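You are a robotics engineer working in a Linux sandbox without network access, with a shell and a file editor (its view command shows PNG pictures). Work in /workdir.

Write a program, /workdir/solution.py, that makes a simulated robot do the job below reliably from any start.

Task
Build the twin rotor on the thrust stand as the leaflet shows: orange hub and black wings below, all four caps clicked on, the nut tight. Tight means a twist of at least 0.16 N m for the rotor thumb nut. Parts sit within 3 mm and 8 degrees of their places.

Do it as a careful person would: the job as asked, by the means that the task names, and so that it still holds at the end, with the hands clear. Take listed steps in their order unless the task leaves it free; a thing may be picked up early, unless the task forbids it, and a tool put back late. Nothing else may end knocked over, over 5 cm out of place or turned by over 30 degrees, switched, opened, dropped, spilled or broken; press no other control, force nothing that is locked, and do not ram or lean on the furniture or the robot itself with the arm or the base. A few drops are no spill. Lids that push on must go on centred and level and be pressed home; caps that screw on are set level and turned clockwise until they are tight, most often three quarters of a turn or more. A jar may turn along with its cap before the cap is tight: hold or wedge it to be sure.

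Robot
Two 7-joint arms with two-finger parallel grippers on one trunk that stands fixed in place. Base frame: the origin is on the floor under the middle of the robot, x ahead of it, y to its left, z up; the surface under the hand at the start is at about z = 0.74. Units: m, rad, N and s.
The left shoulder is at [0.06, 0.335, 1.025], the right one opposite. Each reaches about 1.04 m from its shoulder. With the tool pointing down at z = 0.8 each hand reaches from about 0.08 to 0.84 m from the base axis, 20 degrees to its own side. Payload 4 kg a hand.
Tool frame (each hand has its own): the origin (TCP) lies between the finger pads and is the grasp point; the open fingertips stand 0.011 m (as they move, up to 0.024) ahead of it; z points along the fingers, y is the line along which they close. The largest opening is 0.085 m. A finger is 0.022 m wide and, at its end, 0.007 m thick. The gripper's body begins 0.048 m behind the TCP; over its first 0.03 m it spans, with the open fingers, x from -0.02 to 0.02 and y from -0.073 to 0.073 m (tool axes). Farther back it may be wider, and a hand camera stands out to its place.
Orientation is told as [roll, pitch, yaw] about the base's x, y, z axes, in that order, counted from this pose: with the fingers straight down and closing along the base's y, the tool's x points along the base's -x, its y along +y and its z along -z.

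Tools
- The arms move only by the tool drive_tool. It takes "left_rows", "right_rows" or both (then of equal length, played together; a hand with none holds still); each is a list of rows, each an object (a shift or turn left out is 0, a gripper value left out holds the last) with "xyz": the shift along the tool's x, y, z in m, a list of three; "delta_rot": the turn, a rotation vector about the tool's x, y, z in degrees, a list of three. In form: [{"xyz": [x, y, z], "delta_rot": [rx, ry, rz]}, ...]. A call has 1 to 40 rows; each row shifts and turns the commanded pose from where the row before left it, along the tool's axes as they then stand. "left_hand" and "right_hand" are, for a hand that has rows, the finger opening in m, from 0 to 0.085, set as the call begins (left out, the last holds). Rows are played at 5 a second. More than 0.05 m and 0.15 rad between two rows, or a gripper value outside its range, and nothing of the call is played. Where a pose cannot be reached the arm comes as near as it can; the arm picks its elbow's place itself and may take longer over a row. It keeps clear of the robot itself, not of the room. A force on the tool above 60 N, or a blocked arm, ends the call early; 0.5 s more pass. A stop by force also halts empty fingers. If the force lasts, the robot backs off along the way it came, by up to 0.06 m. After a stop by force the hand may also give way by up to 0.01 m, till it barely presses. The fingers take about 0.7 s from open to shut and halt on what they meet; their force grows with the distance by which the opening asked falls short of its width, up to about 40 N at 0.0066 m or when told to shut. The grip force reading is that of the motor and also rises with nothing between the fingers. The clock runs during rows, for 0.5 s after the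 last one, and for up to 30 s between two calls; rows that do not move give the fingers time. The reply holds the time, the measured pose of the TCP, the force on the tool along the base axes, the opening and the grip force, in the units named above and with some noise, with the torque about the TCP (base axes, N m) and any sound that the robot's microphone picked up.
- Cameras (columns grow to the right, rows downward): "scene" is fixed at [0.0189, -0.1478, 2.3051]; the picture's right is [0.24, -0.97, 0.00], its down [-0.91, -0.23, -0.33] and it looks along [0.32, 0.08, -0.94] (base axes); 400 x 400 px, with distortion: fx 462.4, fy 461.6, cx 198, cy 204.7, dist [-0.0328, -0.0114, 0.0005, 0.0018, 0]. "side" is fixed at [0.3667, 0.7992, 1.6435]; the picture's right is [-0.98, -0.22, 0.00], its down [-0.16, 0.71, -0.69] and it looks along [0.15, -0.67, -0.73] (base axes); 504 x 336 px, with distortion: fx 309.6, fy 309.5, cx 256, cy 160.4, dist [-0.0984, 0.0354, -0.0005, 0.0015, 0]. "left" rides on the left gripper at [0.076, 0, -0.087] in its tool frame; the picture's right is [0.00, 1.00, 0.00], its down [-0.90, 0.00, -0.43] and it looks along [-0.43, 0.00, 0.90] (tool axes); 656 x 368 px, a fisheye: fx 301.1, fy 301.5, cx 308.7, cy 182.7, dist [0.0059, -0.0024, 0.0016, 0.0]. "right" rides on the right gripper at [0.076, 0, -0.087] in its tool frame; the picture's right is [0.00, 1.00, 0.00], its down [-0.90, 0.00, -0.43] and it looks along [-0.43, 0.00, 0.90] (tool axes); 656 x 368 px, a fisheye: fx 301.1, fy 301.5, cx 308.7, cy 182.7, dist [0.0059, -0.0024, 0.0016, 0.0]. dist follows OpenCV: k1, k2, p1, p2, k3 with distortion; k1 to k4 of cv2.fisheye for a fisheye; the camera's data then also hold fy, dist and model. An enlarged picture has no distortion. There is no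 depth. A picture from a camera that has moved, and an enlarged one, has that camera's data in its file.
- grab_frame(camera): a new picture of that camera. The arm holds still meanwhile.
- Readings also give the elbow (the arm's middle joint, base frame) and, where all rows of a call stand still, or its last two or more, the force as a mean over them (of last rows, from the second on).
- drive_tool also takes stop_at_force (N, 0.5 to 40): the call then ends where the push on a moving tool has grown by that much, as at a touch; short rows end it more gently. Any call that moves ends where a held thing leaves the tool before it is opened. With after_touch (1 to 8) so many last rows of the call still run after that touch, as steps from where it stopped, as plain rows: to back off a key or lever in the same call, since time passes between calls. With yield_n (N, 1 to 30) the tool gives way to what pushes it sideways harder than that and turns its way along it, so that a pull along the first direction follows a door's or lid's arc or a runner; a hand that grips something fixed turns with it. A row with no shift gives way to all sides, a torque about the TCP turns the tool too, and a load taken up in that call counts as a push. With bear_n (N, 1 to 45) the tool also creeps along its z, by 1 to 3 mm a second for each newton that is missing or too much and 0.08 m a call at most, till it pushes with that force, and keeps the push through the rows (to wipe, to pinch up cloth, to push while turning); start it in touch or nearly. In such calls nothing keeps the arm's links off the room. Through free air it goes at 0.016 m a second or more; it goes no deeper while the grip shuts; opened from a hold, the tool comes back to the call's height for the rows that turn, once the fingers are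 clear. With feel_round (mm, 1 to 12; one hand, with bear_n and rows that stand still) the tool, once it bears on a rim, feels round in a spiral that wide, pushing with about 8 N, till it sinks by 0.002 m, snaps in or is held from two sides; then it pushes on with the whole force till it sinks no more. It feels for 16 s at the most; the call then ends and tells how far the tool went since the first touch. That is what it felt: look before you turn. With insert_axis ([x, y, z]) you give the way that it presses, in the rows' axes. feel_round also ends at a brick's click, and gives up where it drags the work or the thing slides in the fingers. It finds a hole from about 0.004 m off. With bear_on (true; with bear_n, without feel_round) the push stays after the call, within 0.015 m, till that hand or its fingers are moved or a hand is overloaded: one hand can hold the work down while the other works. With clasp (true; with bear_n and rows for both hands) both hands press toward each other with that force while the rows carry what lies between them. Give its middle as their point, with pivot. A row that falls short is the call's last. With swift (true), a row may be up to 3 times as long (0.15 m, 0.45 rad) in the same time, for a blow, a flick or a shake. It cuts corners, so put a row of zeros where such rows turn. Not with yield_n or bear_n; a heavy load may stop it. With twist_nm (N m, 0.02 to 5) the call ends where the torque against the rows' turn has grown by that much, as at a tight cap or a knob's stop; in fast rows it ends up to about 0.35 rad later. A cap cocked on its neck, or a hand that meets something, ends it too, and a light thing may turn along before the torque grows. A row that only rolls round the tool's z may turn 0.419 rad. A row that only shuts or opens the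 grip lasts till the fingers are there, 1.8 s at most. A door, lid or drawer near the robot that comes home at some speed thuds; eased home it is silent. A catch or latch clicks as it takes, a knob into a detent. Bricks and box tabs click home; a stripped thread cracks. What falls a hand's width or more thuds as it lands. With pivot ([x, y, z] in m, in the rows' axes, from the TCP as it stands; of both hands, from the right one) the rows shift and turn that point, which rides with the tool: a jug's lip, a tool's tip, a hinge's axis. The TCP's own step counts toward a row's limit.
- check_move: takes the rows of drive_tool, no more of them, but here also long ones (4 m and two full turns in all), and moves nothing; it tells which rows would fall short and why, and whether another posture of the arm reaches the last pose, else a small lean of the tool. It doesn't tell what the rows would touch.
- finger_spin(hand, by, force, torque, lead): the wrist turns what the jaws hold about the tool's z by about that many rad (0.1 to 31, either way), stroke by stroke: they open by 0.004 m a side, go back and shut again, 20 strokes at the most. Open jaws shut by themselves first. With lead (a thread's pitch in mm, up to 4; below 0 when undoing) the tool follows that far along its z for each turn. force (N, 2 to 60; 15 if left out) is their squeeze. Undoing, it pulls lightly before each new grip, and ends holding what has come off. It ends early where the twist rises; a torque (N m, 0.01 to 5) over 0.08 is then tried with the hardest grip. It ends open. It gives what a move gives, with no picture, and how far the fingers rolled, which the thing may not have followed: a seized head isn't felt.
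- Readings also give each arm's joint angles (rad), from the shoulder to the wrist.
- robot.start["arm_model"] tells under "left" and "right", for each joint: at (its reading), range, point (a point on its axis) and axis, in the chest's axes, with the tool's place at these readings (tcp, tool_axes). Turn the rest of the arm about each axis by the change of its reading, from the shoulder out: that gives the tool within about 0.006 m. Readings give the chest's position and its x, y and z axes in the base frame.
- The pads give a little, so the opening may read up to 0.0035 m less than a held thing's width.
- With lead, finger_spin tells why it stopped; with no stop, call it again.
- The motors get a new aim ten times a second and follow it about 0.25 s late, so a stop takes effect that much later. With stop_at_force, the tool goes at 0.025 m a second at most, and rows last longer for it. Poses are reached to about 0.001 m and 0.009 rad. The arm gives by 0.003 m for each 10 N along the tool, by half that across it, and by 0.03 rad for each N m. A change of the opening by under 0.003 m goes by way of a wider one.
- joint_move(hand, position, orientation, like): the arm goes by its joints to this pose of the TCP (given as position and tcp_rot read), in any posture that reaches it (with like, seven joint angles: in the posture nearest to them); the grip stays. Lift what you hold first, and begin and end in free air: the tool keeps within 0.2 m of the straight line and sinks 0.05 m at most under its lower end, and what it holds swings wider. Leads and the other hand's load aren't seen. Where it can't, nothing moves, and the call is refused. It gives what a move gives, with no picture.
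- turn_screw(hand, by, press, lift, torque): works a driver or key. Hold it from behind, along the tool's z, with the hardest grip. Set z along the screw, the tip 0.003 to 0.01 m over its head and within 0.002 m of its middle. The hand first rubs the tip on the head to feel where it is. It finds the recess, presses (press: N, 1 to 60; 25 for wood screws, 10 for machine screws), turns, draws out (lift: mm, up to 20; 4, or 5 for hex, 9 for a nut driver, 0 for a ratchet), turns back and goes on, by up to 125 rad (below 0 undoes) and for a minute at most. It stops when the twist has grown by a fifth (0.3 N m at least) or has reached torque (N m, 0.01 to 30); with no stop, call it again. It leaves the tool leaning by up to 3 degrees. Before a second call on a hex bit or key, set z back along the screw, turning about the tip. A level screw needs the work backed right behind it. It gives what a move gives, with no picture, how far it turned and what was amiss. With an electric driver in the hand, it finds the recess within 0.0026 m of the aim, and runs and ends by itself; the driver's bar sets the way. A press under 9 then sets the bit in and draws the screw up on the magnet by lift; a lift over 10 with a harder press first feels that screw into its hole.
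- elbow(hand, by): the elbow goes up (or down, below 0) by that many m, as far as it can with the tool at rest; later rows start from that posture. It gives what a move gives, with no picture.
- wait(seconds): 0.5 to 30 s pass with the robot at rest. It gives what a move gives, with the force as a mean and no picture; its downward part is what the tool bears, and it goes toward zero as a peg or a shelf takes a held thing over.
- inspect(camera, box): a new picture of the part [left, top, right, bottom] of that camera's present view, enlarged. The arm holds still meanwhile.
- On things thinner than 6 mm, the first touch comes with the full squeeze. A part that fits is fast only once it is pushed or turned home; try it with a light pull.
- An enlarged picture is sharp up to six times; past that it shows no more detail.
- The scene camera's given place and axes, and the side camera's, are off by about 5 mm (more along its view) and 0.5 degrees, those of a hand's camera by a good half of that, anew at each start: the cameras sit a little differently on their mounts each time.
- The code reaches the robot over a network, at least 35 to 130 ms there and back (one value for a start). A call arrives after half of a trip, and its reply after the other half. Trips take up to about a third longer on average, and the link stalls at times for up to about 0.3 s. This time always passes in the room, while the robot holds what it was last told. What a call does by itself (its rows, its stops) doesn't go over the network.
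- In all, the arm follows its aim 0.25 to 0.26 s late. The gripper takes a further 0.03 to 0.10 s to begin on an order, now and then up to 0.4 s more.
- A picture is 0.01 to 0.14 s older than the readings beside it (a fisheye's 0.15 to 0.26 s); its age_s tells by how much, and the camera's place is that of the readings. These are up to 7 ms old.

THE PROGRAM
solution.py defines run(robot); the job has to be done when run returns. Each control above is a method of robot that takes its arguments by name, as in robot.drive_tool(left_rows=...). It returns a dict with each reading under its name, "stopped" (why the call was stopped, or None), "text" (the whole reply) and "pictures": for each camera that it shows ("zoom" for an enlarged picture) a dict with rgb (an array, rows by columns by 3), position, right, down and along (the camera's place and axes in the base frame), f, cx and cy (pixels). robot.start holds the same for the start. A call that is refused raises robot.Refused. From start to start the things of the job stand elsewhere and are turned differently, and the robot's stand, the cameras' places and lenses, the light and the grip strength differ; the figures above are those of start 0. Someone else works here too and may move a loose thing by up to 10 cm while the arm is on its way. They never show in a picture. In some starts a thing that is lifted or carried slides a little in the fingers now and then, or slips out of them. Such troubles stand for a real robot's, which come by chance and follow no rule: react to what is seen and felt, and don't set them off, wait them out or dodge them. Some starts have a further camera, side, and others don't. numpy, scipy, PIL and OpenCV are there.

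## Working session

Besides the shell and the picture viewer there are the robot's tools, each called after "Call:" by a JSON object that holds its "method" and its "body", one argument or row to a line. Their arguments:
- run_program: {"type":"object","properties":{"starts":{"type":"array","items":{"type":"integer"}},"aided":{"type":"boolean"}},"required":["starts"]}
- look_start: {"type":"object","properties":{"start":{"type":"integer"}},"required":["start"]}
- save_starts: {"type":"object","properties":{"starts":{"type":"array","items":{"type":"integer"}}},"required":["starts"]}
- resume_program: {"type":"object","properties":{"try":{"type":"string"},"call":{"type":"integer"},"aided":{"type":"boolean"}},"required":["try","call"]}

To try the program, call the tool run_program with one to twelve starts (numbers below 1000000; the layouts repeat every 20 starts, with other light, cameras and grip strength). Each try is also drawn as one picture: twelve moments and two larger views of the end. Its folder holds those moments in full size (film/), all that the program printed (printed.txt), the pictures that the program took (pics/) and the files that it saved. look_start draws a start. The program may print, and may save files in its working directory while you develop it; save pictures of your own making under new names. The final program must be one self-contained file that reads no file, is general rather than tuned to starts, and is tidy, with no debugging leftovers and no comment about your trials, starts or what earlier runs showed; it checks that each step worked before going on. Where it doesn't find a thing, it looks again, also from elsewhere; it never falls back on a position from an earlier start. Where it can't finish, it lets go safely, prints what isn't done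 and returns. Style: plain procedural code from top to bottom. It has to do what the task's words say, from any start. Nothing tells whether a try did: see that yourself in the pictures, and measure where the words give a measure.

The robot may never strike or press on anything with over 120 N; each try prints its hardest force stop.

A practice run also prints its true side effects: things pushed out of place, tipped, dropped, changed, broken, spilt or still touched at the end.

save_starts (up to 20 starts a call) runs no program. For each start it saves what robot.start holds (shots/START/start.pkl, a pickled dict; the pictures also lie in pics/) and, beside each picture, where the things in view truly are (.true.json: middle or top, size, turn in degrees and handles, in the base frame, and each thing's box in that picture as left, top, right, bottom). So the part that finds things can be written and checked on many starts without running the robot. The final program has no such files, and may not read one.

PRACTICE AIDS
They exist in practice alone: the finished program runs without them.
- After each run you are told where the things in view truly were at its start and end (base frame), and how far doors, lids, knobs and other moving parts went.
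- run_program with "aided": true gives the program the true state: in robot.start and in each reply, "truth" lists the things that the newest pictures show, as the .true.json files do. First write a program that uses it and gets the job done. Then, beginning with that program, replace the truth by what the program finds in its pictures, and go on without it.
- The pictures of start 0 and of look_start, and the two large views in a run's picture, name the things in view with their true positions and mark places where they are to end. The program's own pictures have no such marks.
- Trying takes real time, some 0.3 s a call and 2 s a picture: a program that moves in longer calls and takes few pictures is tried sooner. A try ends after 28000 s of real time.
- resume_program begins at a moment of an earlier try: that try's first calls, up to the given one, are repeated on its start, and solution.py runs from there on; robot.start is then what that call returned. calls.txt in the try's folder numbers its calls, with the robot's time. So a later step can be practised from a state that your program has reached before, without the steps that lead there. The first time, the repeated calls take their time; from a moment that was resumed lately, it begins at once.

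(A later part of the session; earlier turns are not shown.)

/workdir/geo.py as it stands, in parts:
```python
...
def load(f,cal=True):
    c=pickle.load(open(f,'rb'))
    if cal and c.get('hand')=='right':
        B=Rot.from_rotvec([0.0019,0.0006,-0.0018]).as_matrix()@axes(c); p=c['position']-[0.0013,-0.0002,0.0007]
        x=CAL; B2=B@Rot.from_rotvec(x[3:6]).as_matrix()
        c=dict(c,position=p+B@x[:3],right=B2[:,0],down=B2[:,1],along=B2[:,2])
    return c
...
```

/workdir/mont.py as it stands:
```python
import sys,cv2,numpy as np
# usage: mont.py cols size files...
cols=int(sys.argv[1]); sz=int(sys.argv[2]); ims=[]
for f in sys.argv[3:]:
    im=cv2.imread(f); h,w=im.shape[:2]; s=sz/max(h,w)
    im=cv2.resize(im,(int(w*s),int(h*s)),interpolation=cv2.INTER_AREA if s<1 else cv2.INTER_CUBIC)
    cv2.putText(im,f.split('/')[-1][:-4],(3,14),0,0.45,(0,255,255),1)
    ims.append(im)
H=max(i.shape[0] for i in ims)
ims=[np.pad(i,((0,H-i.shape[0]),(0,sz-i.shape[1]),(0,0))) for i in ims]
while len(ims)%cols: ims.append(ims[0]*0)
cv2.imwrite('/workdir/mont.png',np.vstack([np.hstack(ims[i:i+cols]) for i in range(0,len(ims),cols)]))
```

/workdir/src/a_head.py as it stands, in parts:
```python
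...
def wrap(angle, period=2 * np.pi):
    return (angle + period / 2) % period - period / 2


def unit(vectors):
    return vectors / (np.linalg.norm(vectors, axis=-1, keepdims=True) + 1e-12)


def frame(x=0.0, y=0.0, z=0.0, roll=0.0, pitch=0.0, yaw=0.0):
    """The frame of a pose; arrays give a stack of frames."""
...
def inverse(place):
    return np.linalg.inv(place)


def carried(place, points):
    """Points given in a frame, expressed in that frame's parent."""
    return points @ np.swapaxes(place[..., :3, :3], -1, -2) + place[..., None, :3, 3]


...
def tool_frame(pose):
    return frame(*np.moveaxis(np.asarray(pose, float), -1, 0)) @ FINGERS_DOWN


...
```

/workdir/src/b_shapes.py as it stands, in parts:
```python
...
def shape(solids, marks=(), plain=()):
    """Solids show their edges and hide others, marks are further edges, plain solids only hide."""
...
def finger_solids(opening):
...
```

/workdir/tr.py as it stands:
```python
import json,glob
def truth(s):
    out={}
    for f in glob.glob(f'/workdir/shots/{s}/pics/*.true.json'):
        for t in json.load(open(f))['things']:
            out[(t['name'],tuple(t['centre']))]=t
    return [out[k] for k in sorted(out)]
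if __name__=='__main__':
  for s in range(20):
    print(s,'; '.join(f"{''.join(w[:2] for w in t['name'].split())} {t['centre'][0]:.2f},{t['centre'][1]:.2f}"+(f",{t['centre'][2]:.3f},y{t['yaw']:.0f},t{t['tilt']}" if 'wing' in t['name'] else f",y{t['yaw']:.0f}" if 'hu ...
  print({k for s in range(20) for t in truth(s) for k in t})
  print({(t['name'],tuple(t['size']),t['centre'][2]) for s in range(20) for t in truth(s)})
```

View /workdir/start0/pics/000_scene.png

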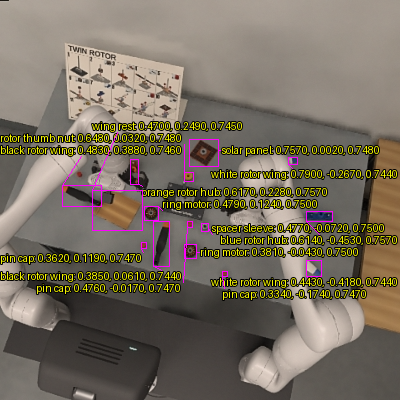

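View /workdir/start0/pics/000_left.png

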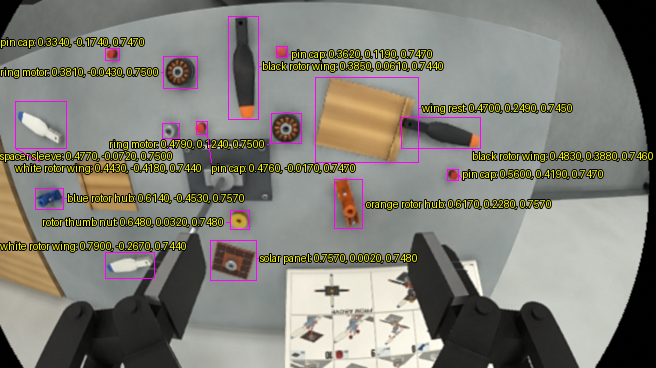

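```bash
cd /workdir; python mont.py 5 400 $(for s in $(seq 0 19); do echo shots/$s/pics/000_scene.png; done); python tr.py | head -20; grep -v "^tests" runs/008_start0/printed.txt | cut -c1-130 | sed -n 1,60p
```

```text
0 blrowi 0.39,0.06,0.744,y1,t3; blrowi 0.48,0.39,0.746,y78,t4; blrohu 0.61,-0.45,y102; orrohu 0.62,0.23,y19; pica 0.33,-0.17; pica 0.36,0.12; pica 0.48,-0.02; pica 0.56,0.42; rimo 0.38,-0.04; rimo 0.48,0.12; rothnu 0.65,0.03; sopa 0.76,0.00; spsl 0.48,-0.07; whrowi 0.44,-0.42,0.744,y-115,t3; whrowi 0.79,-0.27,0.744,y-72,t3; wire 0.47,0.25,0.745,y78,t0
1 blrowi 0.48,0.47,0.744,y-75,t3; blrowi 0.57,0.40,0.744,y99,t3; blrohu 0.47,-0.41,y-35; orrohu 0.29,0.25,y37; pica 0.27,0.35; pica 0.27,-0.41; pica 0.34,0.12; pica 0.46,-0.11; rimo 0.37,-0.28; rimo 0.55,-0.00; rothnu 0.58,0.11; sopa 0.65,-0.10; spsl 0.48,0.17; whrowi 0.25,-0.21,0.744,y-73,t3; whrowi 0.66,-0.28,0.744,y-53,t3; wire 0.48,0.29,0.745,y90,t0
2 blrowi 0.71,0.15,0.744,y-34,t3; blrowi 0.76,0.36,0.744,y79,t3; blrohu 0.79,-0.22,y101; orrohu 0.43,0.47,y133; pica 0.47,0.35; pica 0.47,-0.39; pica 0.59,-0.14; pica 0.60,0.41; rimo 0.45,0.21; rimo 0.66,-0.08; rothnu 0.51,-0.29; sopa 0.81,-0.10; spsl 0.40,0.29; whrowi 0.42,-0.26,0.744,y-89,t3; whrowi 0.45,0.05,0.744,y24,t3; wire 0.64,-0.26,0.745,y-90,t0
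3 blrowi 0.46,0.49,0.744,y159,t3; blrowi 0.60,0.28,0.751,y121,t0; blrohu 0.43,-0.32,y-30; orrohu 0.46,0.25,y88; pica 0.42,-0.20; pica 0.49,0.06; pica 0.69,0.41; pica 0.73,0.09; rimo 0.35,0.13; rimo 0.48,0.13; rothnu 0.35,-0.21; sopa 0.63,-0.11; spsl 0.46,0.01; whrowi 0.71,-0.05,0.744,y98,t3; whrowi 0.76,-0.30,0.744,y-134,t3
4 blrowi 0.68,0.43,0.744,y87,t3; blrowi 0.74,-0.05,0.748,y-167,t1; blrohu 0.76,-0.25,y-15; orrohu 0.44,0.36,y4; pica 0.46,0.44; pica 0.48,-0.38; pica 0.77,-0.43; pica 0.77,0.30; rimo 0.47,-0.06; rimo 0.61,-0.16; rothnu 0.75,-0.17; sopa 0.57,0.10; spsl 0.45,0.17; whrowi 0.44,-0.19,0.744,y44,t3; whrowi 0.49,-0.54,0.744,y-49,t3
5 blrowi 0.64,0.44,0.744,y42,t3; blrowi 0.70,0.03,0.744,y-90,t3; blrohu 0.77,-0.09,y81; orrohu 0.49,0.40,y-1; pica 0.40,0.20; pica 0.42,-0.25; pica 0.48,-0.41; pica 0.60,0.14; rimo 0.40,0.04; rimo 0.56,-0.09; rothnu 0.48,0.07; sopa 0.81,0.04; spsl 0.62,-0.10; whrowi 0.55,-0.28,0.747,y152,t9; whrowi 0.63,-0.45,0.744,y-141,t3; wire 0.54,-0.24,0.745,y-125,t0
6 blrowi 0.40,0.43,0.744,y-146,t3; blrowi 0.53,0.23,0.748,y-102,t5; blrohu 0.35,-0.39,y-77; orrohu 0.41,0.11,y-10; pica 0.38,0.03; pica 0.46,-0.26; pica 0.61,0.16; pica 0.69,-0.17; rimo 0.39,-0.25; rimo 0.47,-0.19; rothnu 0.39,-0.03; sopa 0.82,-0.10; spsl 0.46,-0.13; whrowi 0.61,-0.21,0.746,y-96,t4; whrowi 0.71,-0.07,0.744,y79,t3; wire 0.56,0.29,0.745,y80,t0
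7 blrowi 0.34,0.46,0.744,y103,t3; blrowi 0.52,0.03,0.745,y-86,t10; blrohu 0.74,-0.18,y164; orrohu 0.60,0.26,y-171; pica 0.34,0.14; pica 0.36,-0.21; pica 0.37,-0.09; pica 0.59,0.14; rimo 0.31,-0.28; rimo 0.43,0.18; rothnu 0.63,0.08; sopa 0.65,-0.03; spsl 0.29,0.16; whrowi 0.30,0.03,0.744,y43,t3; whrowi 0.46,-0.32,0.751,y-152,t0
8 blrowi 0.47,0.17,0.744,y95,t3; blrowi 0.63,0.08,0.744,y179,t3; blrohu 0.67,-0.19,y62; orrohu 0.69,0.40,y61; pica 0.48,-0.48; pica 0.55,-0.22; pica 0.59,0.04; pica 0.69,0.02; rimo 0.41,-0.09; rimo 0.53,-0.06; rothnu 0.78,-0.02; sopa 0.86,-0.17; spsl 0.68,-0.06; whrowi 0.42,-0.22,0.744,y71,t3; whrowi 0.78,-0.45,0.744,y-140,t3
9 blrowi 0.56,0.33,0.751,y111,t0; blrowi 0.58,0.53,0.744,y119,t3; blrohu 0.54,-0.05,y-133; orrohu 0.43,0.44,y-122; pica 0.34,0.34; pica 0.45,-0.08; pica 0.49,-0.12; pica 0.73,0.23; rimo 0.45,-0.24; rimo 0.47,0.27; rothnu 0.71,-0.11; sopa 0.76,0.09; spsl 0.62,0.09; whrowi 0.38,0.23,0.744,y107,t3; whrowi 0.38,0.05,0.744,y148,t3; wire 0.58,-0.20,0.745,y-90,t0
10 blrowi 0.41,0.25,0.744,y106,t3; blrowi 0.45,0.50,0.744,y179,t3; blrohu 0.74,-0.13,y44; orrohu 0.56,0.18,y150; pica 0.56,-0.39; pica 0.68,0.06; pica 0.70,0.23; pica 0.71,0.37; rimo 0.43,0.38; rimo 0.51,-0.07; rothnu 0.39,-0.29; sopa 0.70,-0.03; spsl 0.61,-0.09; whrowi 0.40,0.01,0.744,y106,t3; whrowi 0.50,-0.43,0.744,y-84,t3; wire 0.58,-0.20,0.745,y-90,t0
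11 blrowi 0.50,0.40,0.744,y14,t3; blrowi 0.77,0.44,0.746,y61,t9; blrohu 0.49,-0.16,y107; orrohu 0.54,0.20,y37; pica 0.45,0.20; pica 0.54,0.28; pica 0.60,-0.17; pica 0.75,0.02; rimo 0.46,0.04; rimo 0.92,-0.05; rothnu 0.59,-0.12; sopa 0.77,0.26; spsl 0.44,0.14; whrowi 0.63,-0.32,0.744,y-73,t3; whrowi 0.85,0.10,0.744,y28,t3; wire 0.69,-0.15,0.745,y-90,t0
12 blrowi 0.37,0.33,0.744,y87,t3; blrowi 0.49,0.38,0.746,y118,t8; blrohu 0.73,-0.08,y5; orrohu 0.46,0.23,y41; pica 0.38,0.20; pica 0.45,-0.35; pica 0.64,0.46; pica 0.75,-0.13; rimo 0.52,-0.06; rimo 0.67,0.03; rothnu 0.64,0.16; sopa 0.42,0.04; spsl 0.49,0.12; whrowi 0.58,-0.18,0.749,y-63,t3; whrowi 0.59,-0.41,0.744,y-105,t3
13 blrowi 0.39,0.22,0.751,y109,t0; blrowi 0.56,0.38,0.744,y82,t3; blrohu 0.46,-0.32,y1; orrohu 0.27,0.09,y112; pica 0.29,0.34; pica 0.35,0.10; pica 0.59,-0.03; pica 0.63,0.21; rimo 0.36,0.04; rimo 0.38,-0.22; rothnu 0.47,-0.08; sopa 0.68,0.05; spsl 0.28,0.28; whrowi 0.58,-0.24,0.751,y-83,t0; whrowi 0.68,-0.30,0.746,y-89,t19; wire 0.61,-0.22,0.745,y-83,t0
14 blrowi 0.42,0.15,0.751,y112,t0; blrowi 0.48,0.18,0.751,y112,t0; blrohu 0.62,-0.17,y74; orrohu 0.57,0.34,y54; pica 0.31,0.40; pica 0.40,0.33; pica 0.41,-0.17; pica 0.41,-0.12; rimo 0.30,0.02; rimo 0.49,-0.44; rothnu 0.36,-0.06; sopa 0.62,-0.06; spsl 0.43,-0.01; whrowi 0.35,-0.29,0.744,y-55,t3; whrowi 0.63,0.09,0.744,y131,t3; wire 0.45,0.16,0.745,y112,t0
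15 blrowi 0.44,0.48,0.744,y132,t3; blrowi 0.50,0.17,0.744,y85,t3; blrohu 0.57,-0.10,y138; orrohu 0.76,0.06,y-113; pica 0.45,0.02; pica 0.47,0.31; pica 0.77,-0.22; pica 0.79,0.23; rimo 0.68,-0.11; rimo 0.76,0.29; rothnu 0.46,-0.03; sopa 0.85,0.03; spsl 0.53,0.06; whrowi 0.47,-0.23,0.744,y158,t3; whrowi 0.68,-0.48,0.744,y-41,t3
16 blrowi 0.52,0.41,0.744,y86,t3; blrowi 0.73,0.51,0.744,y82,t3; blrohu 0.48,-0.13,y94; orrohu 0.43,0.28,y-86; pica 0.50,0.54; pica 0.52,0.15; pica 0.56,-0.26; pica 0.73,-0.10; rimo 0.58,0.23; rimo 0.67,0.25; rothnu 0.82,-0.14; sopa 0.82,-0.02; spsl 0.53,-0.01; whrowi 0.54,-0.34,0.744,y174,t3; whrowi 0.68,0.05,0.744,y-114,t3; wire 0.64,-0.15,0.745,y-90,t0
17 blrowi 0.66,0.43,0.751,y71,t4; blrowi 0.76,0.13,0.744,y-102,t3; blrohu 0.43,-0.00,y-172; orrohu 0.67,0.20,y108; pica 0.36,-0.23; pica 0.47,0.37; pica 0.61,0.28; pica 0.76,-0.10; rimo 0.48,0.19; rimo 0.52,0.07; rothnu 0.55,-0.08; sopa 0.74,-0.02; spsl 0.46,0.55; whrowi 0.47,-0.22,0.744,y-24,t3; whrowi 0.55,-0.37,0.744,y7,t3
18 blrowi 0.61,0.45,0.750,y-38,t4; blrowi 0.63,-0.04,0.744,y-15,t3; blrohu 0.48,-0.21,y95; orrohu 0.39,0.10,y-158; pica 0.37,0.18; pica 0.52,-0.38; pica 0.57,-0.37; pica 0.68,0.02; rimo 0.36,-0.37; rimo 0.63,0.08; rothnu 0.50,0.19; sopa 0.79,-0.15; spsl 0.56,0.26; whrowi 0.45,-0.04,0.744,y-33,t3; whrowi 0.70,-0.28,0.744,y15,t3; wire 0.58,-0.20,0.745,y-90,t0
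19 blrowi 0.36,0.40,0.751,y85,t0; blrowi 0.43,0.25,0.744,y-7,t3; blrohu 0.34,-0.00,y-44; orrohu 0.57,0.38,y119; pica 0.23,-0.30; pica 0.26,0.19; pica 0.30,-0.19; pica 0.57,0.23; rimo 0.35,0.12; rimo 0.56,0.14; rothnu 0.44,-0.35; sopa 0.72,0.09; spsl 0.57,0.30; whrowi 0.40,-0.18,0.751,y82,t9; whrowi 0.52,-0.18,0.746,y168,t4; wire 0.46,-0.14,0.745,y-98,t0
go left [0.42 0.25 1.05] 0 0 err mm [-0.4  0.6  0. ] mrad [-2.  0.  0.] None j [-0.14, 0.178, -0.421, 1.667, 0.072, 1.311, 2.848] 
go right [ 0.55 -0.15  1.  ] 20 -30 err mm [-0.3 -0.1 -2.2] mrad [ 1.  5. -3.] None j [-0.393, 0.417, -1.009, 1.861, 0.744, 0.634,
go right [ 0.7126 -0.0236  0.8904] 30 -20 err mm [ 0.8  0.  -0.5] mrad [-2. -1. -2.] None j [0.091, 1.028, -0.86, 1.042, 0.852, 1.
go right [ 0.741  -0.0418  0.8419] 70 -35 err mm [-11.6   7.8  22. ] mrad [-106.   59. -319.] None j [-0.164, 1.375, -1.543, 1.136
go right [ 0.5  -0.15  1.  ] 50 -30 err mm [-0.3  0.3  0.6] mrad [ 1. -4. -3.] None j [-0.7, 1.049, -1.878, 1.923, 1.22, 1.176, 2.
go right [ 0.5282 -0.0119  0.9872] 50 -50 err mm [ 0.3  0.8 -0.8] mrad [ 3. -2.  0.] None j [-0.463, 1.065, -1.642, 2.065, 1.845, 
go right [ 0.53 -0.05  1.  ] 40 -30 err mm [-0.3  1.4 -1.5] mrad [ 6. -5.  1.] None j [-0.365, 0.942, -1.66, 1.784, 1.319, 1.133, 
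go right [ 0.53 -0.05  1.  ] 40 -30 err mm [-0.2  1.3 -1.5] mrad [ 3. -4. -0.] None j [-0.365, 0.941, -1.66, 1.782, 1.319, 1.134, 
go right [ 0.53  -0.05   0.999] 40 -30 err mm [-0.2  1.3 -0.4] mrad [ 5. -6. -0.] None j [-0.365, 0.941, -1.66, 1.782, 1.319, 1.13
go right [ 0.53  -0.05   0.998] 40 -30 err mm [-1.1  0.8 -1.5] mrad [ 5. -6. -0.] None j [-0.365, 0.942, -1.656, 1.789, 1.323, 1.1
go right [ 0.53  -0.05   0.997] 40 -30 err mm [-1.2  0.8 -1.1] mrad [ 5. -6. -0.] None j [-0.365, 0.942, -1.655, 1.791, 1.325, 1.1
go right [ 0.53  -0.05   0.995] 40 -30 err mm [-0.9  0.7 -0.6] mrad [ 5. -6. -0.] None j [-0.365, 0.944, -1.653, 1.792, 1.326, 1.1
go right [ 0.53  -0.05   0.993] 40 -30 err mm [-1.1  0.7 -0.8] mrad [ 3. -4. -0.] None j [-0.363, 0.946, -1.649, 1.798, 1.332, 1.1
go right [ 0.5304 -0.05    0.993 ] 40 -30 err mm [-1.5  0.7 -0.6] mrad [ 5. -6. -0.] None j [-0.363, 0.946, -1.649, 1.796, 1.332, 
go right [ 0.5308 -0.05    0.993 ] 40 -30 err mm [-0.7  1.1 -0.9] mrad [ 3. -4. -0.] None j [-0.361, 0.946, -1.648, 1.794, 1.332, 
go right [ 0.5312 -0.05    0.993 ] 40 -30 err mm [-1.2  1.1 -0.9] mrad [ 3. -4. -0.] None j [-0.363, 0.946, -1.648, 1.794, 1.332, 
go right [ 0.5316 -0.05    0.993 ] 40 -30 err mm [-0.5  1.4 -0.8] mrad [ 3. -4. -0.] None j [-0.361, 0.948, -1.646, 1.791, 1.332, 
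go right [ 0.5316 -0.0496  0.993 ] 40 -30 err mm [-0.5  0.9 -0.8] mrad [ 3. -4. -0.] None j [-0.361, 0.948, -1.646, 1.791, 1.332, 
go right [ 0.5316 -0.0492  0.993 ] 40 -30 err mm [-0.5  0.5 -0.7] mrad [ 5. -6. -0.] None j [-0.361, 0.948, -1.646, 1.791, 1.332, 
go right [ 0.5316 -0.0488  0.993 ] 40 -30 err mm [-0.5  0.1 -0.7] mrad [ 5. -6. -0.] None j [-0.361, 0.948, -1.646, 1.791, 1.332, 
go right [ 0.5316 -0.0492  0.993 ] 40 -30 err mm [-0.5  0.5 -0.7] mrad [ 5. -6. -0.] None j [-0.361, 0.948, -1.646, 1.791, 1.332, 
go right [ 0.5316 -0.0496  0.993 ] 40 -30 err mm [-0.5  0.9 -0.7] mrad [ 5. -6. -0.] None j [-0.361, 0.948, -1.646, 1.791, 1.332, 
go right [ 0.5316 -0.05    0.993 ] 40 -30 err mm [-0.5  1.3 -0.7] mrad [ 5. -6. -0.] None j [-0.361, 0.948, -1.646, 1.791, 1.332, 
go right [ 0.5316 -0.05    0.998 ] 40 -30 err mm [-1.   1.2 -0.1] mrad [ 3. -4. -2.] None j [-0.363, 0.941, -1.655, 1.782, 1.319, 
go right [ 0.5316 -0.05    0.993 ] 40 -30 err mm [-0.6  1.4 -0.3] mrad [ 4. -5. -0.] None j [-0.361, 0.946, -1.646, 1.789, 1.33, 1
go right [ 0.5316 -0.05    0.998 ] 40 -30 err mm [-1.2  1.5 -0.9] mrad [ 5. -3. -1.] None j [-0.363, 0.939, -1.651, 1.782, 1.318, 
go right [ 0.5316 -0.05    0.993 ] 40 -30 err mm [-0.5  1.6 -0.5] mrad [ 5. -6. -0.] None j [-0.361, 0.944, -1.642, 1.791, 1.328, 
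go right [ 0.5316 -0.05    0.988 ] 40 -30 err mm [-0.5  1.3  0.2] mrad [ 5. -6. -0.] None j [-0.36, 0.948, -1.635, 1.798, 1.337, 1
go right [ 0.5316 -0.05    0.983 ] 40 -30 err mm [-1.   1.9 -0.2] mrad [ 5. -3.  1.] None j [-0.358, 0.953, -1.625, 1.808, 1.347, 
go right [ 0.5316 -0.05    0.973 ] 40 -30 err mm [-0.7  1.3 -1.1] mrad [ 3. -4. -0.] None j [-0.356, 0.962, -1.606, 1.826, 1.37, 1
slow
go right [ 0.5316 -0.05    0.963 ] 40 -30 err mm [-1.1  1.1 -0.7] mrad [ 5. -3. -1.] None j [-0.353, 0.97, -1.588, 1.843, 1.391, 1
go right [ 0.5316 -0.05    0.953 ] 40 -30 err mm [-1.5  1.  -1.5] mrad [ 4. -4.  0.] None j [-0.349, 0.991, -1.58, 1.862, 1.424, 1
go right [ 0.5316 -0.05    0.948 ] 40 -30 err mm [-1.4  0.8 -1.1] mrad [ 4. -4.  0.] None j [-0.347, 0.995, -1.571, 1.869, 1.435, 
go right [ 0.5316 -0.05    0.946 ] 40 -30 err mm [-1.2  0.7 -1.1] mrad [ 3. -4. -0.] None j [-0.346, 0.997, -1.567, 1.871, 1.44, 1
go right [ 0.5316 -0.05    0.944 ] 40 -30 err mm [-1.9  1.9 -0.9] mrad [ 3. -4. -0.] None j [-0.342, 0.998, -1.562, 1.874, 1.445, 
go right [ 0.5321 -0.05    0.942 ] 40 -30 err mm [-0.9  1.2 -0.4] mrad [ 4. -4.  0.] None j [-0.344, 1.002, -1.559, 1.873, 1.447, 
go right [ 0.5326 -0.05    0.94  ] 40 -30 err mm [-1.3  1.1 -0.3] mrad [ 3. -4. -0.] None j [-0.342, 1.004, -1.555, 1.876, 1.452, 
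force
go right [ 0.5326 -0.05    0.93  ] 40 -30 err mm [-2.1  0.9 -0.6] mrad [ 5. -3. -0.] None j [-0.339, 1.012, -1.536, 1.894, 1.478, 
go right [ 0.5326 -0.05    0.92  ] 40 -30 err mm [-2.   0.6 -0.6] mrad [ 3. -4. -0.] None j [-0.333, 1.025, -1.515, 1.906, 1.503, 
go right [ 0.5326 -0.05    0.915 ] 40 -30 err mm [-1.6  0.8 -0.1] mrad [ 6. -5.  1.] None j [-0.332, 1.03, -1.506, 1.911, 1.517, 1
go right [ 0.5326 -0.05    0.913 ] 40 -30 err mm [-1.6  0.6 -0.2] mrad [ 6. -5.  1.] None j [-0.332, 1.031, -1.503, 1.915, 1.522, 
go right [ 0.5326 -0.05    0.911 ] 40 -30 err mm [-1.7  0.8 -0.5] mrad [ 3. -4. -0.] None j [-0.33, 1.033, -1.497, 1.918, 1.527, 1
go right [ 0.5331 -0.05    0.909 ] 40 -30 err mm [-1.9  0.4 -1.1] mrad [ 3. -4. -0.] None j [-0.328, 1.037, -1.492, 1.92, 1.534, 0
go right [ 0.5336 -0.05    0.907 ] 40 -30 err mm [-1.6  0.5 -0.1] mrad [ 3. -4. -0.] None j [-0.328, 1.049, -1.501, 1.918, 1.543, 
go right [ 0.42 -0.1   1.1 ] 90 -60 err mm [-1.1 -1.1 -0.5] mrad [ 7. -1.  0.] None j [-0.344, 1.728, -2.772, 1.925, 1.299, 1.686,
go left [0.42 0.2  1.05] 0 0 err mm [-0.3  0.8  0.5] mrad [0. 0. 0.] None j [-0.03, 0.216, -0.463, 1.625, 0.099, 1.323, 2.695] t 5
go left [0.42 0.2  1.05] 90 0 err mm [ 0.1  0.4 -0.3] mrad [-2. -2. -2.] None j [0.138, 0.197, -0.25, 1.632, 0.051, 1.316, 1.176] 
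go left [0.42 0.2  1.05] 180 0 err mm [-0.3  0.3 -0.8] mrad [ 3.  4. -4.] None j [0.297, 0.192, -0.058, 1.634, 0.014, 1.321, -0.35
go left [0.42 0.2  1.05] 270 0 err mm [-0.4  0.4  0.1] mrad [-0. -3. -0.] None j [0.447, 0.182, 0.126, 1.644, -0.023, 1.316, -1.88
```

View /workdir/mont.png

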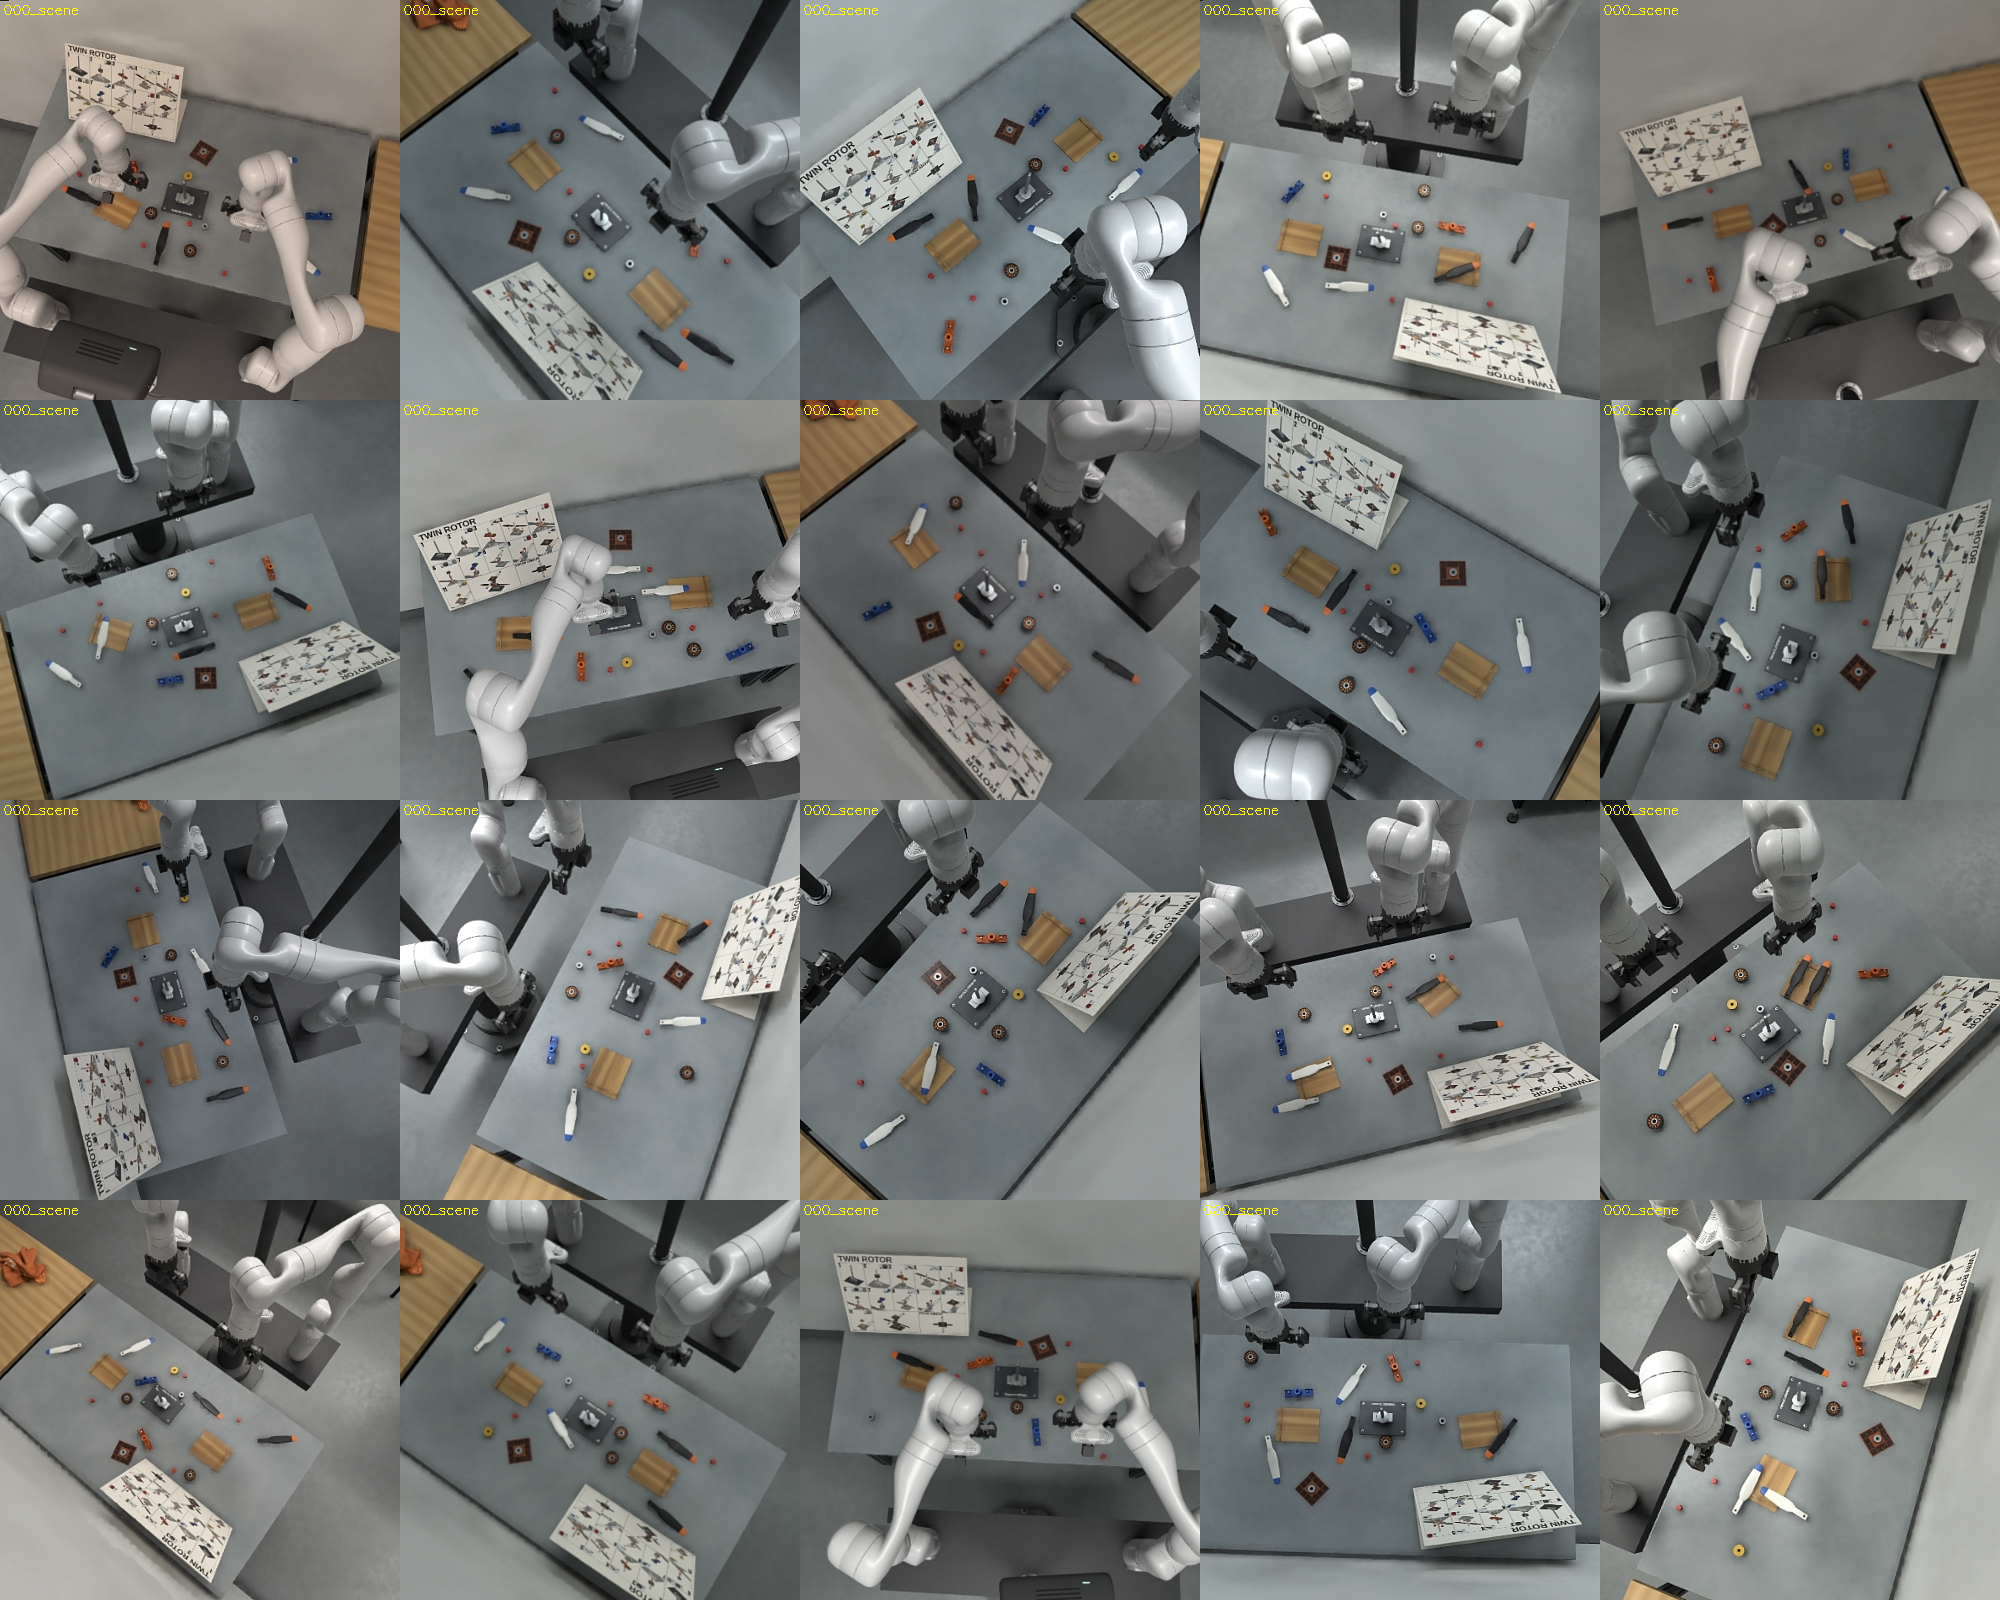

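```bash
cd /workdir; python -c "
import pickle,numpy as np
np.set_printoptions(precision=2,suppress=True,linewidth=220)
for s in range(20):
    d=pickle.load(open(f'shots/{s}/start.pkl','rb'))
    print(s,*[np.array(d[h+k]) for h in ('left','right') for k in ('_position','_tcp_rot','_joint angles')], np.array(d['chest position']))
    print('      ',[(d['pictures'][h]['rgb'].shape,d['pictures'][h]['f'],d['pictures'][h]['cx'],d['pictures'][h]['cy']) for h in ('left','right')])
"; cat shots/0/pics/000_scene.true.json | head -c 1500
```

```text
0 [0.43 0.16 1.12] [0. 0. 0.] [ 0.08  0.27 -0.48  1.33  0.12  1.57  2.59] [ 0.42 -0.19  1.13] [0. 0. 0.] [-0.31  0.26 -0.9   1.39  0.2   1.59  2.57] [0.   0.   1.02]
       [((368, 656, 3), 301.1, 308.7, 182.7), ((368, 656, 3), 301.1, 308.7, 182.7)]
1 [0.42 0.18 1.14] [0. 0. 0.] [ 0.02  0.23 -0.49  1.32  0.11  1.62  2.64] [ 0.32 -0.19  1.2 ] [0. 0. 0.] [ 0.47 -0.03 -0.01  1.41  0.    1.76  2.67] [ 0.   -0.    1.02]
       [((368, 656, 3), 301.1, 308.7, 182.7), ((368, 656, 3), 301.1, 308.7, 182.7)]
2 [0.34 0.16 1.18] [0. 0. 0.] [ 0.57  0.04  0.04  1.38 -0.    1.72  2.6 ] [ 0.42 -0.19  1.13] [-0.  0.  0.] [-0.32  0.28 -0.94  1.39  0.23  1.58  2.54] [ 0.   -0.    1.02]
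       [((368, 656, 3), 301.1, 308.7, 182.7), ((368, 656, 3), 301.1, 308.7, 182.7)]
3 [0.33 0.19 1.2 ] [0. 0. 0.] [ 0.58 -0.01  0.09  1.38  0.    1.78  2.65] [ 0.37 -0.09  1.14] [0. 0. 0.] [ 0.67  0.18  0.01  1.35 -0.    1.61  2.47] [-0.    0.    1.02]
       [((368, 656, 3), 301.1, 308.7, 182.7), ((368, 656, 3), 301.1, 308.7, 182.7)]
4 [0.36 0.1  1.14] [0. 0. 0.] [ 0.57  0.15 -0.09  1.38  0.01  1.61  2.49] [ 0.33 -0.18  1.2 ] [0. 0. 0.] [0.56 0.01 0.06 1.37 0.   1.77 2.63] [-0.    0.    1.02]
       [((368, 656, 3), 301.1, 308.7, 182.7), ((368, 656, 3), 301.1, 308.7, 182.7)]
5 [0.35 0.13 1.18] [0. 0. 0.] [ 0.47  0.12 -0.15  1.31  0.02  1.72  2.52] [ 0.43 -0.15  1.1 ] [-0. -0.  0.] [-0.02  0.3  -0.64  1.4   0.18  1.5   2.53] [-0.    0.    1.02]
       [((368, 656, 3), 301.1, 308.7, 182.7), ((368, 656, 3), 301.1, 308.7, 182.7)]
6 [0.45 0.08 1.1 ] [0. 0. 0.] [ 0.39  0.4  -0.3   1.21  0.12  1.55  2.47] [ 0.35 -0.3   1.19] [0. 0. 0.] [ 1.91 -0.5   1.05  1.49  0.46  1.89  2.38] [-0.   -0.    1.02]
       [((368, 656, 3), 301.1, 308.7, 182.7), ((368, 656, 3), 301.1, 308.7, 182.7)]
7 [0.36 0.11 1.19] [0. 0. 0.] [ 0.61  0.16 -0.04  1.21  0.01  1.77  2.5 ] [ 0.35 -0.14  1.2 ] [0. 0. 0.] [ 0.55  0.08 -0.02  1.29  0.    1.77  2.57] [ 0.   -0.    1.02]
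       [((368, 656, 3), 301.1, 308.7, 182.7), ((368, 656, 3), 301.1, 308.7, 182.7)]
8 [0.37 0.08 1.18] [0. 0. 0.] [ 0.71  0.2   0.05  1.21 -0.01  1.74  2.48] [ 0.33 -0.18  1.2 ] [0. 0. 0.] [ 0.57 -0.    0.07  1.37  0.    1.77  2.64] [-0.   -0.    1.02]
       [((368, 656, 3), 301.1, 308.7, 182.7), ((368, 656, 3), 301.1, 308.7, 182.7)]
9 [0.39 0.25 1.16] [ 0. -0.  0.] [-0.84  0.33 -1.51  1.42  0.33  1.69  2.52] [ 0.46 -0.06  1.15] [0. 0. 0.] [ 0.47  0.42 -0.23  1.01  0.09  1.72  2.48] [0.   0.   1.02]
       [((368, 656, 3), 301.1, 308.7, 182.7), ((368, 656, 3), 301.1, 308.7, 182.7)]
10 [0.41 0.21 1.17] [0. 0. 0.] [-0.4   0.25 -0.99  1.28  0.21  1.72  2.6 ] [ 0.43 -0.16  1.1 ] [0. 0. 0.] [-0.07  0.29 -0.69  1.41  0.18  1.5   2.53] [ 0.   -0.    1.02]
       [((368, 656, 3), 301.1, 308.7, 182.7), ((368, 656, 3), 301.1, 308.7, 182.7)]
11 [0.4  0.22 1.14] [0. 0. 0.] [-0.13  0.14 -0.52  1.43  0.07  1.59  2.76] [ 0.44 -0.14  1.1 ] [0. 0. 0.] [-0.    0.32 -0.66  1.37  0.2   1.51  2.5 ] [0.   0.   1.02]
       [((368, 656, 3), 301.1, 308.7, 182.7), ((368, 656, 3), 301.1, 308.7, 182.7)]
12 [0.42 0.19 1.15] [0. 0. 0.] [ 0.06  0.2  -0.41  1.32  0.08  1.63  2.68] [ 0.35 -0.15  1.16] [0. 0. 0.] [ 0.15  0.08 -0.45  1.42  0.03  1.66  2.54] [-0.   -0.    1.02]
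       [((368, 656, 3), 301.1, 308.7, 182.7), ((368, 656, 3), 301.1, 308.7, 182.7)]
13 [0.35 0.13 1.17] [0. 0. 0.] [ 0.45  0.11 -0.18  1.33  0.02  1.7   2.52] [ 0.41 -0.21  1.15] [ 0. -0.  0.] [-0.4   0.25 -0.98  1.36  0.21  1.64  2.59] [ 0.   -0.    1.02]
       [((368, 656, 3), 301.1, 308.7, 182.7), ((368, 656, 3), 301.1, 308.7, 182.7)]
14 [0.44 0.12 1.1 ] [0. 0. 0.] [ 0.16  0.34 -0.5   1.31  0.16  1.52  2.49] [ 0.34 -0.16  1.18] [0. 0. 0.] [0.55 0.04 0.   1.4  0.   1.71 2.6 ] [-0.    0.    1.02]
       [((368, 656, 3), 301.1, 308.7, 182.7), ((368, 656, 3), 301.1, 308.7, 182.7)]
15 [0.42 0.2  1.14] [0. 0. 0.] [ 0.08  0.18 -0.35  1.37  0.06  1.6   2.72] [ 0.36 -0.11  1.15] [0. 0. 0.] [ 0.58  0.14 -0.06  1.38  0.01  1.61  2.5 ] [-0.    0.    1.02]
       [((368, 656, 3), 301.1, 308.7, 182.7), ((368, 656, 3), 301.1, 308.7, 182.7)]
16 [0.41 0.2  1.13] [0. 0. 0.] [-0.07  0.18 -0.52  1.43  0.09  1.56  2.7 ] [ 0.44 -0.12  1.1 ] [0. 0. 0.] [ 0.2   0.34 -0.46  1.31  0.15  1.52  2.5 ] [0.   0.   1.02]
       [((368, 656, 3), 301.1, 308.7, 182.7), ((368, 656, 3), 301.1, 308.7, 182.7)]
17 [0.32 0.19 1.19] [0. 0. 0.] [ 0.35 -0.03 -0.12  1.42 -0.    1.75  2.67] [ 0.37 -0.09  1.16] [0. 0. 0.] [ 0.68  0.19  0.01  1.27 -0.    1.69  2.48] [-0.    0.    1.02]
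       [((368, 656, 3), 301.1, 308.7, 182.7), ((368, 656, 3), 301.1, 308.7, 182.7)]
18 [0.36 0.1  1.15] [0. 0. 0.] [ 0.6   0.16 -0.05  1.34  0.01  1.64  2.48] [ 0.42 -0.18  1.13] [0. 0. 0.] [-0.07  0.24 -0.6   1.37  0.13  1.58  2.62] [ 0.   -0.    1.02]
       [((368, 656, 3), 301.1, 308.7, 182.7), ((368, 656, 3), 301.1, 308.7, 182.7)]
19 [0.33 0.19 1.23] [0. 0. 0.] [0.5  0.01 0.01 1.27 0.   1.87 2.65] [ 0.36 -0.12  1.15] [0. 0. 0.] [ 0.6   0.12 -0.02  1.4   0.    1.62  2.52] [-0.   -0.    1.02]
       [((368, 656, 3), 301.1, 308.7, 182.7), ((368, 656, 3), 301.1, 308.7, 182.7)]
{"time_s": 0.0, "things": [{"name": "ring motor", "centre": [0.381, -0.043, 0.75], "size": [0.044, 0.044, 0.02], "yaw": 1.0, "tilt": 0, "foot_top_z": [0.74, 0.76], "box": [184, 244, 196, 258]}, {"name": "orange rotor hub", "centre": [0.617, 0.228, 0.757], "size": [0.092, 0.023, 0.034], "yaw": 19.0, "tilt": 0, "foot_top_z": [0.74, 0.774], "box": [130, 159, 138, 184]}, {"name": "black rotor wing", "centre": [0.385, 0.061, 0.744], "size": [0.159, 0.033, 0.012], "yaw": 1.0, "tilt": 3, "foot_top_z": [0.734, 0.754], "box": [153, 221, 169, 266]}, {"name": "black rotor wing", "centre": [0.483, 0.388, 0.746], "size": [0.159, 0.033, 0.012], "yaw": 78.0, "tilt": 4, "foot_top_z": [0.734, 0.758], "box": [62, 185, 101, 206]}, {"name": "spacer sleeve", "centre": [0.477, -0.072, 0.75], "size": [0.022, 0.022, 0.02], "yaw": 12.0, "tilt": 0, "foot_top_z": [0.74, 0.76], "box": [201, 223, 208, 231]}, {"name": "ring motor", "centre": [0.479, 0.124, 0.75], "size": [0.044, 0.044, 0.02], "yaw": 113.0, "tilt": 0, "foot_top_z": [0.74, 0.76], "box": [144, 206, 158, 220]}, {"name": "blue rotor hub", "centre": [0.614, -0.453, 0.757], "size": [0.092, 0.023, 0.034], "yaw": 102.0, "tilt": 0, "foot_top_z": [0.74, 0.774], "box": [306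, 211, 332, 221]}, {"name": "white rotor wing", "centre": [0.443, -0.418, 0.744], "size": [0.159, 0.033, 0.012], "yaw": -115.0, "tilt": 3, "foot_top_z": [0.734, 0.754], "box": [306, 260, 321, 276]}, {"name": "white rotor wing", "centre": [0.79, -0.267, 0.744], "size": [0.159, 0.033
```

```bash
cd /workdir; cat > src/c_arms.py <<'EOF'


# ---------------------------------------------------------------- moving and looking

MOUNT = frame(0.0764, 0, -0.087, 0, -25.49 * DEG, 0) @ frame(yaw=90 * DEG)
PARK = {hand: np.array([0.30, 0.52 * SIDE[hand], 1.10, 0, 0, 1.9 * SIDE[hand]]) for hand in HANDS}


def note(reply):
    """Keeps the readings of a reply."""
    for hand, arm in arms.items():
        pose = np.r_[reply[hand + "_position"], reply[hand + "_tcp_rot"]]
        pose[5] = arm["pose"][5] + wrap(pose[5] - arm["pose"][5])
        arm.update(pose=pose, tool=tool_frame(pose), width=reply[hand + "_width"],
                   joints=np.array(reply[hand + "_joint angles"]),
                   force=np.array(reply[hand + "_ft_force"]),
                   torque=np.array(reply[hand + "_torque"]))
    return reply


def between(poses, step=0.047, turn=0.14):
    """Poses in small steps along straight pieces, from the first of the given ones to the last."""
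    result = [poses[0]]
    for start, end in zip(poses, poses[1:]):
        change = end - start
        count = int(max(np.linalg.norm(change[:3]) / step, np.linalg.norm(change[3:]) / turn)) + 1
        result += [start + change * (k + 1) / count for k in range(count)]
    return np.array(result)


def rows_along(poses):
    tools = tool_frame(poses)
    return [{"xyz": move[:3, 3].tolist(),
             "delta_rot": Rotation.from_matrix(move[:3, :3]).as_rotvec(degrees=True).tolist()}
            for move in inverse(tools[:-1]) @ tools[1:]]


def drive(robot, hand, goals, rest=0, opening=None, step=0.047, **options):
    """Moves the tool through the goals and then holds it still for some rows."""
    poses = between([arms[hand]["pose"], *goals], step)
    poses = np.vstack([poses, np.tile(poses[-1], (rest, 1))])
    if opening is not None:
        options[hand + "_hand"] = float(np.clip(opening, 0, 0.085))
    for first in range(0, max(1, len(poses) - 1), 40):
        part = poses[first:first + 41] if len(poses) > 1 else np.tile(poses, (2, 1))
        reply = robot.drive_tool(**{hand + "_rows": rows_along(part)}, **options)
        arms[hand]["pose"][5] = (part[0, 5] + part[-1, 5]) / 2
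        if note(reply)["stopped"]:
            break
    return reply


def snap(robot, hand, point, radius):
    """An enlarged picture of a ball about a point, from where the hand is."""
    lens = robot.start["pictures"][hand]
    rows, columns = lens["rgb"].shape[:2]
    local = carried(inverse(arms[hand]["tool"] @ MOUNT), np.array([point]))[0]
    distance = np.linalg.norm(local)
    spot = (lens["cx"], lens["cy"]) + lens["f"] * np.arccos(local[2] / distance) * unit(local[:2])
    half = np.clip(lens["f"] * np.arctan(radius / distance), 30, 210) * np.ones(2)
    half[1] = min(half[1], rows / 2 - 1)
    spot = np.clip(spot, half, (columns, rows) - half)
    box = [int(value) for value in (*(spot - half), *(spot + half))]
    zoom = note(robot.inspect(camera=hand, box=box))["pictures"]["zoom"]
    picture = {"hand": hand, "image": zoom["rgb"], "f": zoom["f"],
               "centre": np.array([zoom["cx"], zoom["cy"]]),
               "axes": np.array([zoom["right"], zoom["down"], zoom["along"]]).T,
               "reading": arms[hand]["tool"], "width": arms[hand]["width"],
               "tones": np.sqrt(zoom["rgb"].astype(np.float32) / 255)}
    return placed_picture(picture, arms[hand]["calibration"])


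def placed_picture(picture, calibration):
    """A picture with the frames of its camera and its tool.

    The calibration holds the camera's offset on its mount (six values) and the turn of the
    axes that come with the pictures (three values).
    """
    tool = picture["reading"].copy()
    turned = Rotation.from_rotvec(calibration[6:]).as_matrix() @ picture["axes"]
    tool[:3, :3] = turned @ MOUNT[:3, :3].T
    return dict(picture, tool=tool, frame=tool @ MOUNT @ frame(*calibration[:6]),
                screens=[(finger_solids(picture["width"]), tool)])
EOF
cat > hooks.py <<'EOF'


# ================================================================ DEV HOOKS
import pickle, time
np.set_printoptions(precision=3, suppress=True, linewidth=170)
T0 = time.time()
DEV = {"n": 0, "t": 0}
def fmt(T):
    return '[%.1f %.1f %.1f | %.1f %.1f %.1f]' % (*(T[:3,3]*1000), *Rotation.from_matrix(T[:3,:3]).as_euler('xyz',degrees=True))
_snap, _note = snap, note
def note(reply):
    DEV["t"] = reply["t"]; DEV["reply"] = reply
    return _note(reply)
def snap(robot, hand, point, radius):
    p = _snap(robot, hand, point, radius)
    DEV["n"] += 1
    q = {k: v for k, v in p.items() if k not in ("tones", "image")}
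    q["png"] = cv2.imencode(".png", p["image"][:, :, ::-1])[1]; q["t"] = DEV["t"]
    q["calibration"] = arms[hand]["calibration"].copy()
    pickle.dump(q, open("s%03d.pkl" % DEV["n"], "wb"))
    p["n"] = DEV["n"]
    return p
def log(*a):
    print("[%.0f/%.0f #%d]" % (DEV["t"], time.time() - T0, DEV["n"]), *a)
EOF
cat > t1.py <<'EOF'
def run(robot):
    for arm in arms.values():
        arm.update(pose=np.zeros(6), calibration=np.zeros(9))
    note(robot.start)
    log("start", time.time() % 10000)
    drive(robot, "right", [PARK["right"]])
    for hand in HANDS:
        s = SIDE[hand]
        for x, y in ((0.38, 0.40), (0.62, 0.40), (0.62, 0.10), (0.38, 0.10)):
            goal = np.array([x, y * s, 1.07, 0, 0, s * np.pi / 2])
            r = drive(robot, hand, [goal], rest=2)
            snap(robot, hand, (arms[hand]["tool"] @ MOUNT @ [0, 0, 1, 1])[:3], 1)
            log(hand, r["stopped"], (arms[hand]["pose"] - goal) * 1000, arms[hand]["joints"])
        drive(robot, hand, [PARK[hand]])
    log(arms["left"]["joints"], arms["right"]["joints"], time.time() % 10000)
EOF
cat > mk.sh <<'EOF'
#!/bin/bash
cd /workdir; cat src/*.py "$@" > solution.py; python -m py_compile solution.py && wc -l solution.py
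EOF
chmod +x mk.sh; ./mk.sh hooks.py t1.py; python -c "
exec(open('solution.py').read()); print(MOUNT)"
```

```text
484 solution.py
[[ 0.    -0.903 -0.43   0.076]
 [ 1.     0.     0.     0.   ]
 [ 0.    -0.43   0.903 -0.087]
 [ 0.     0.     0.     1.   ]]
```

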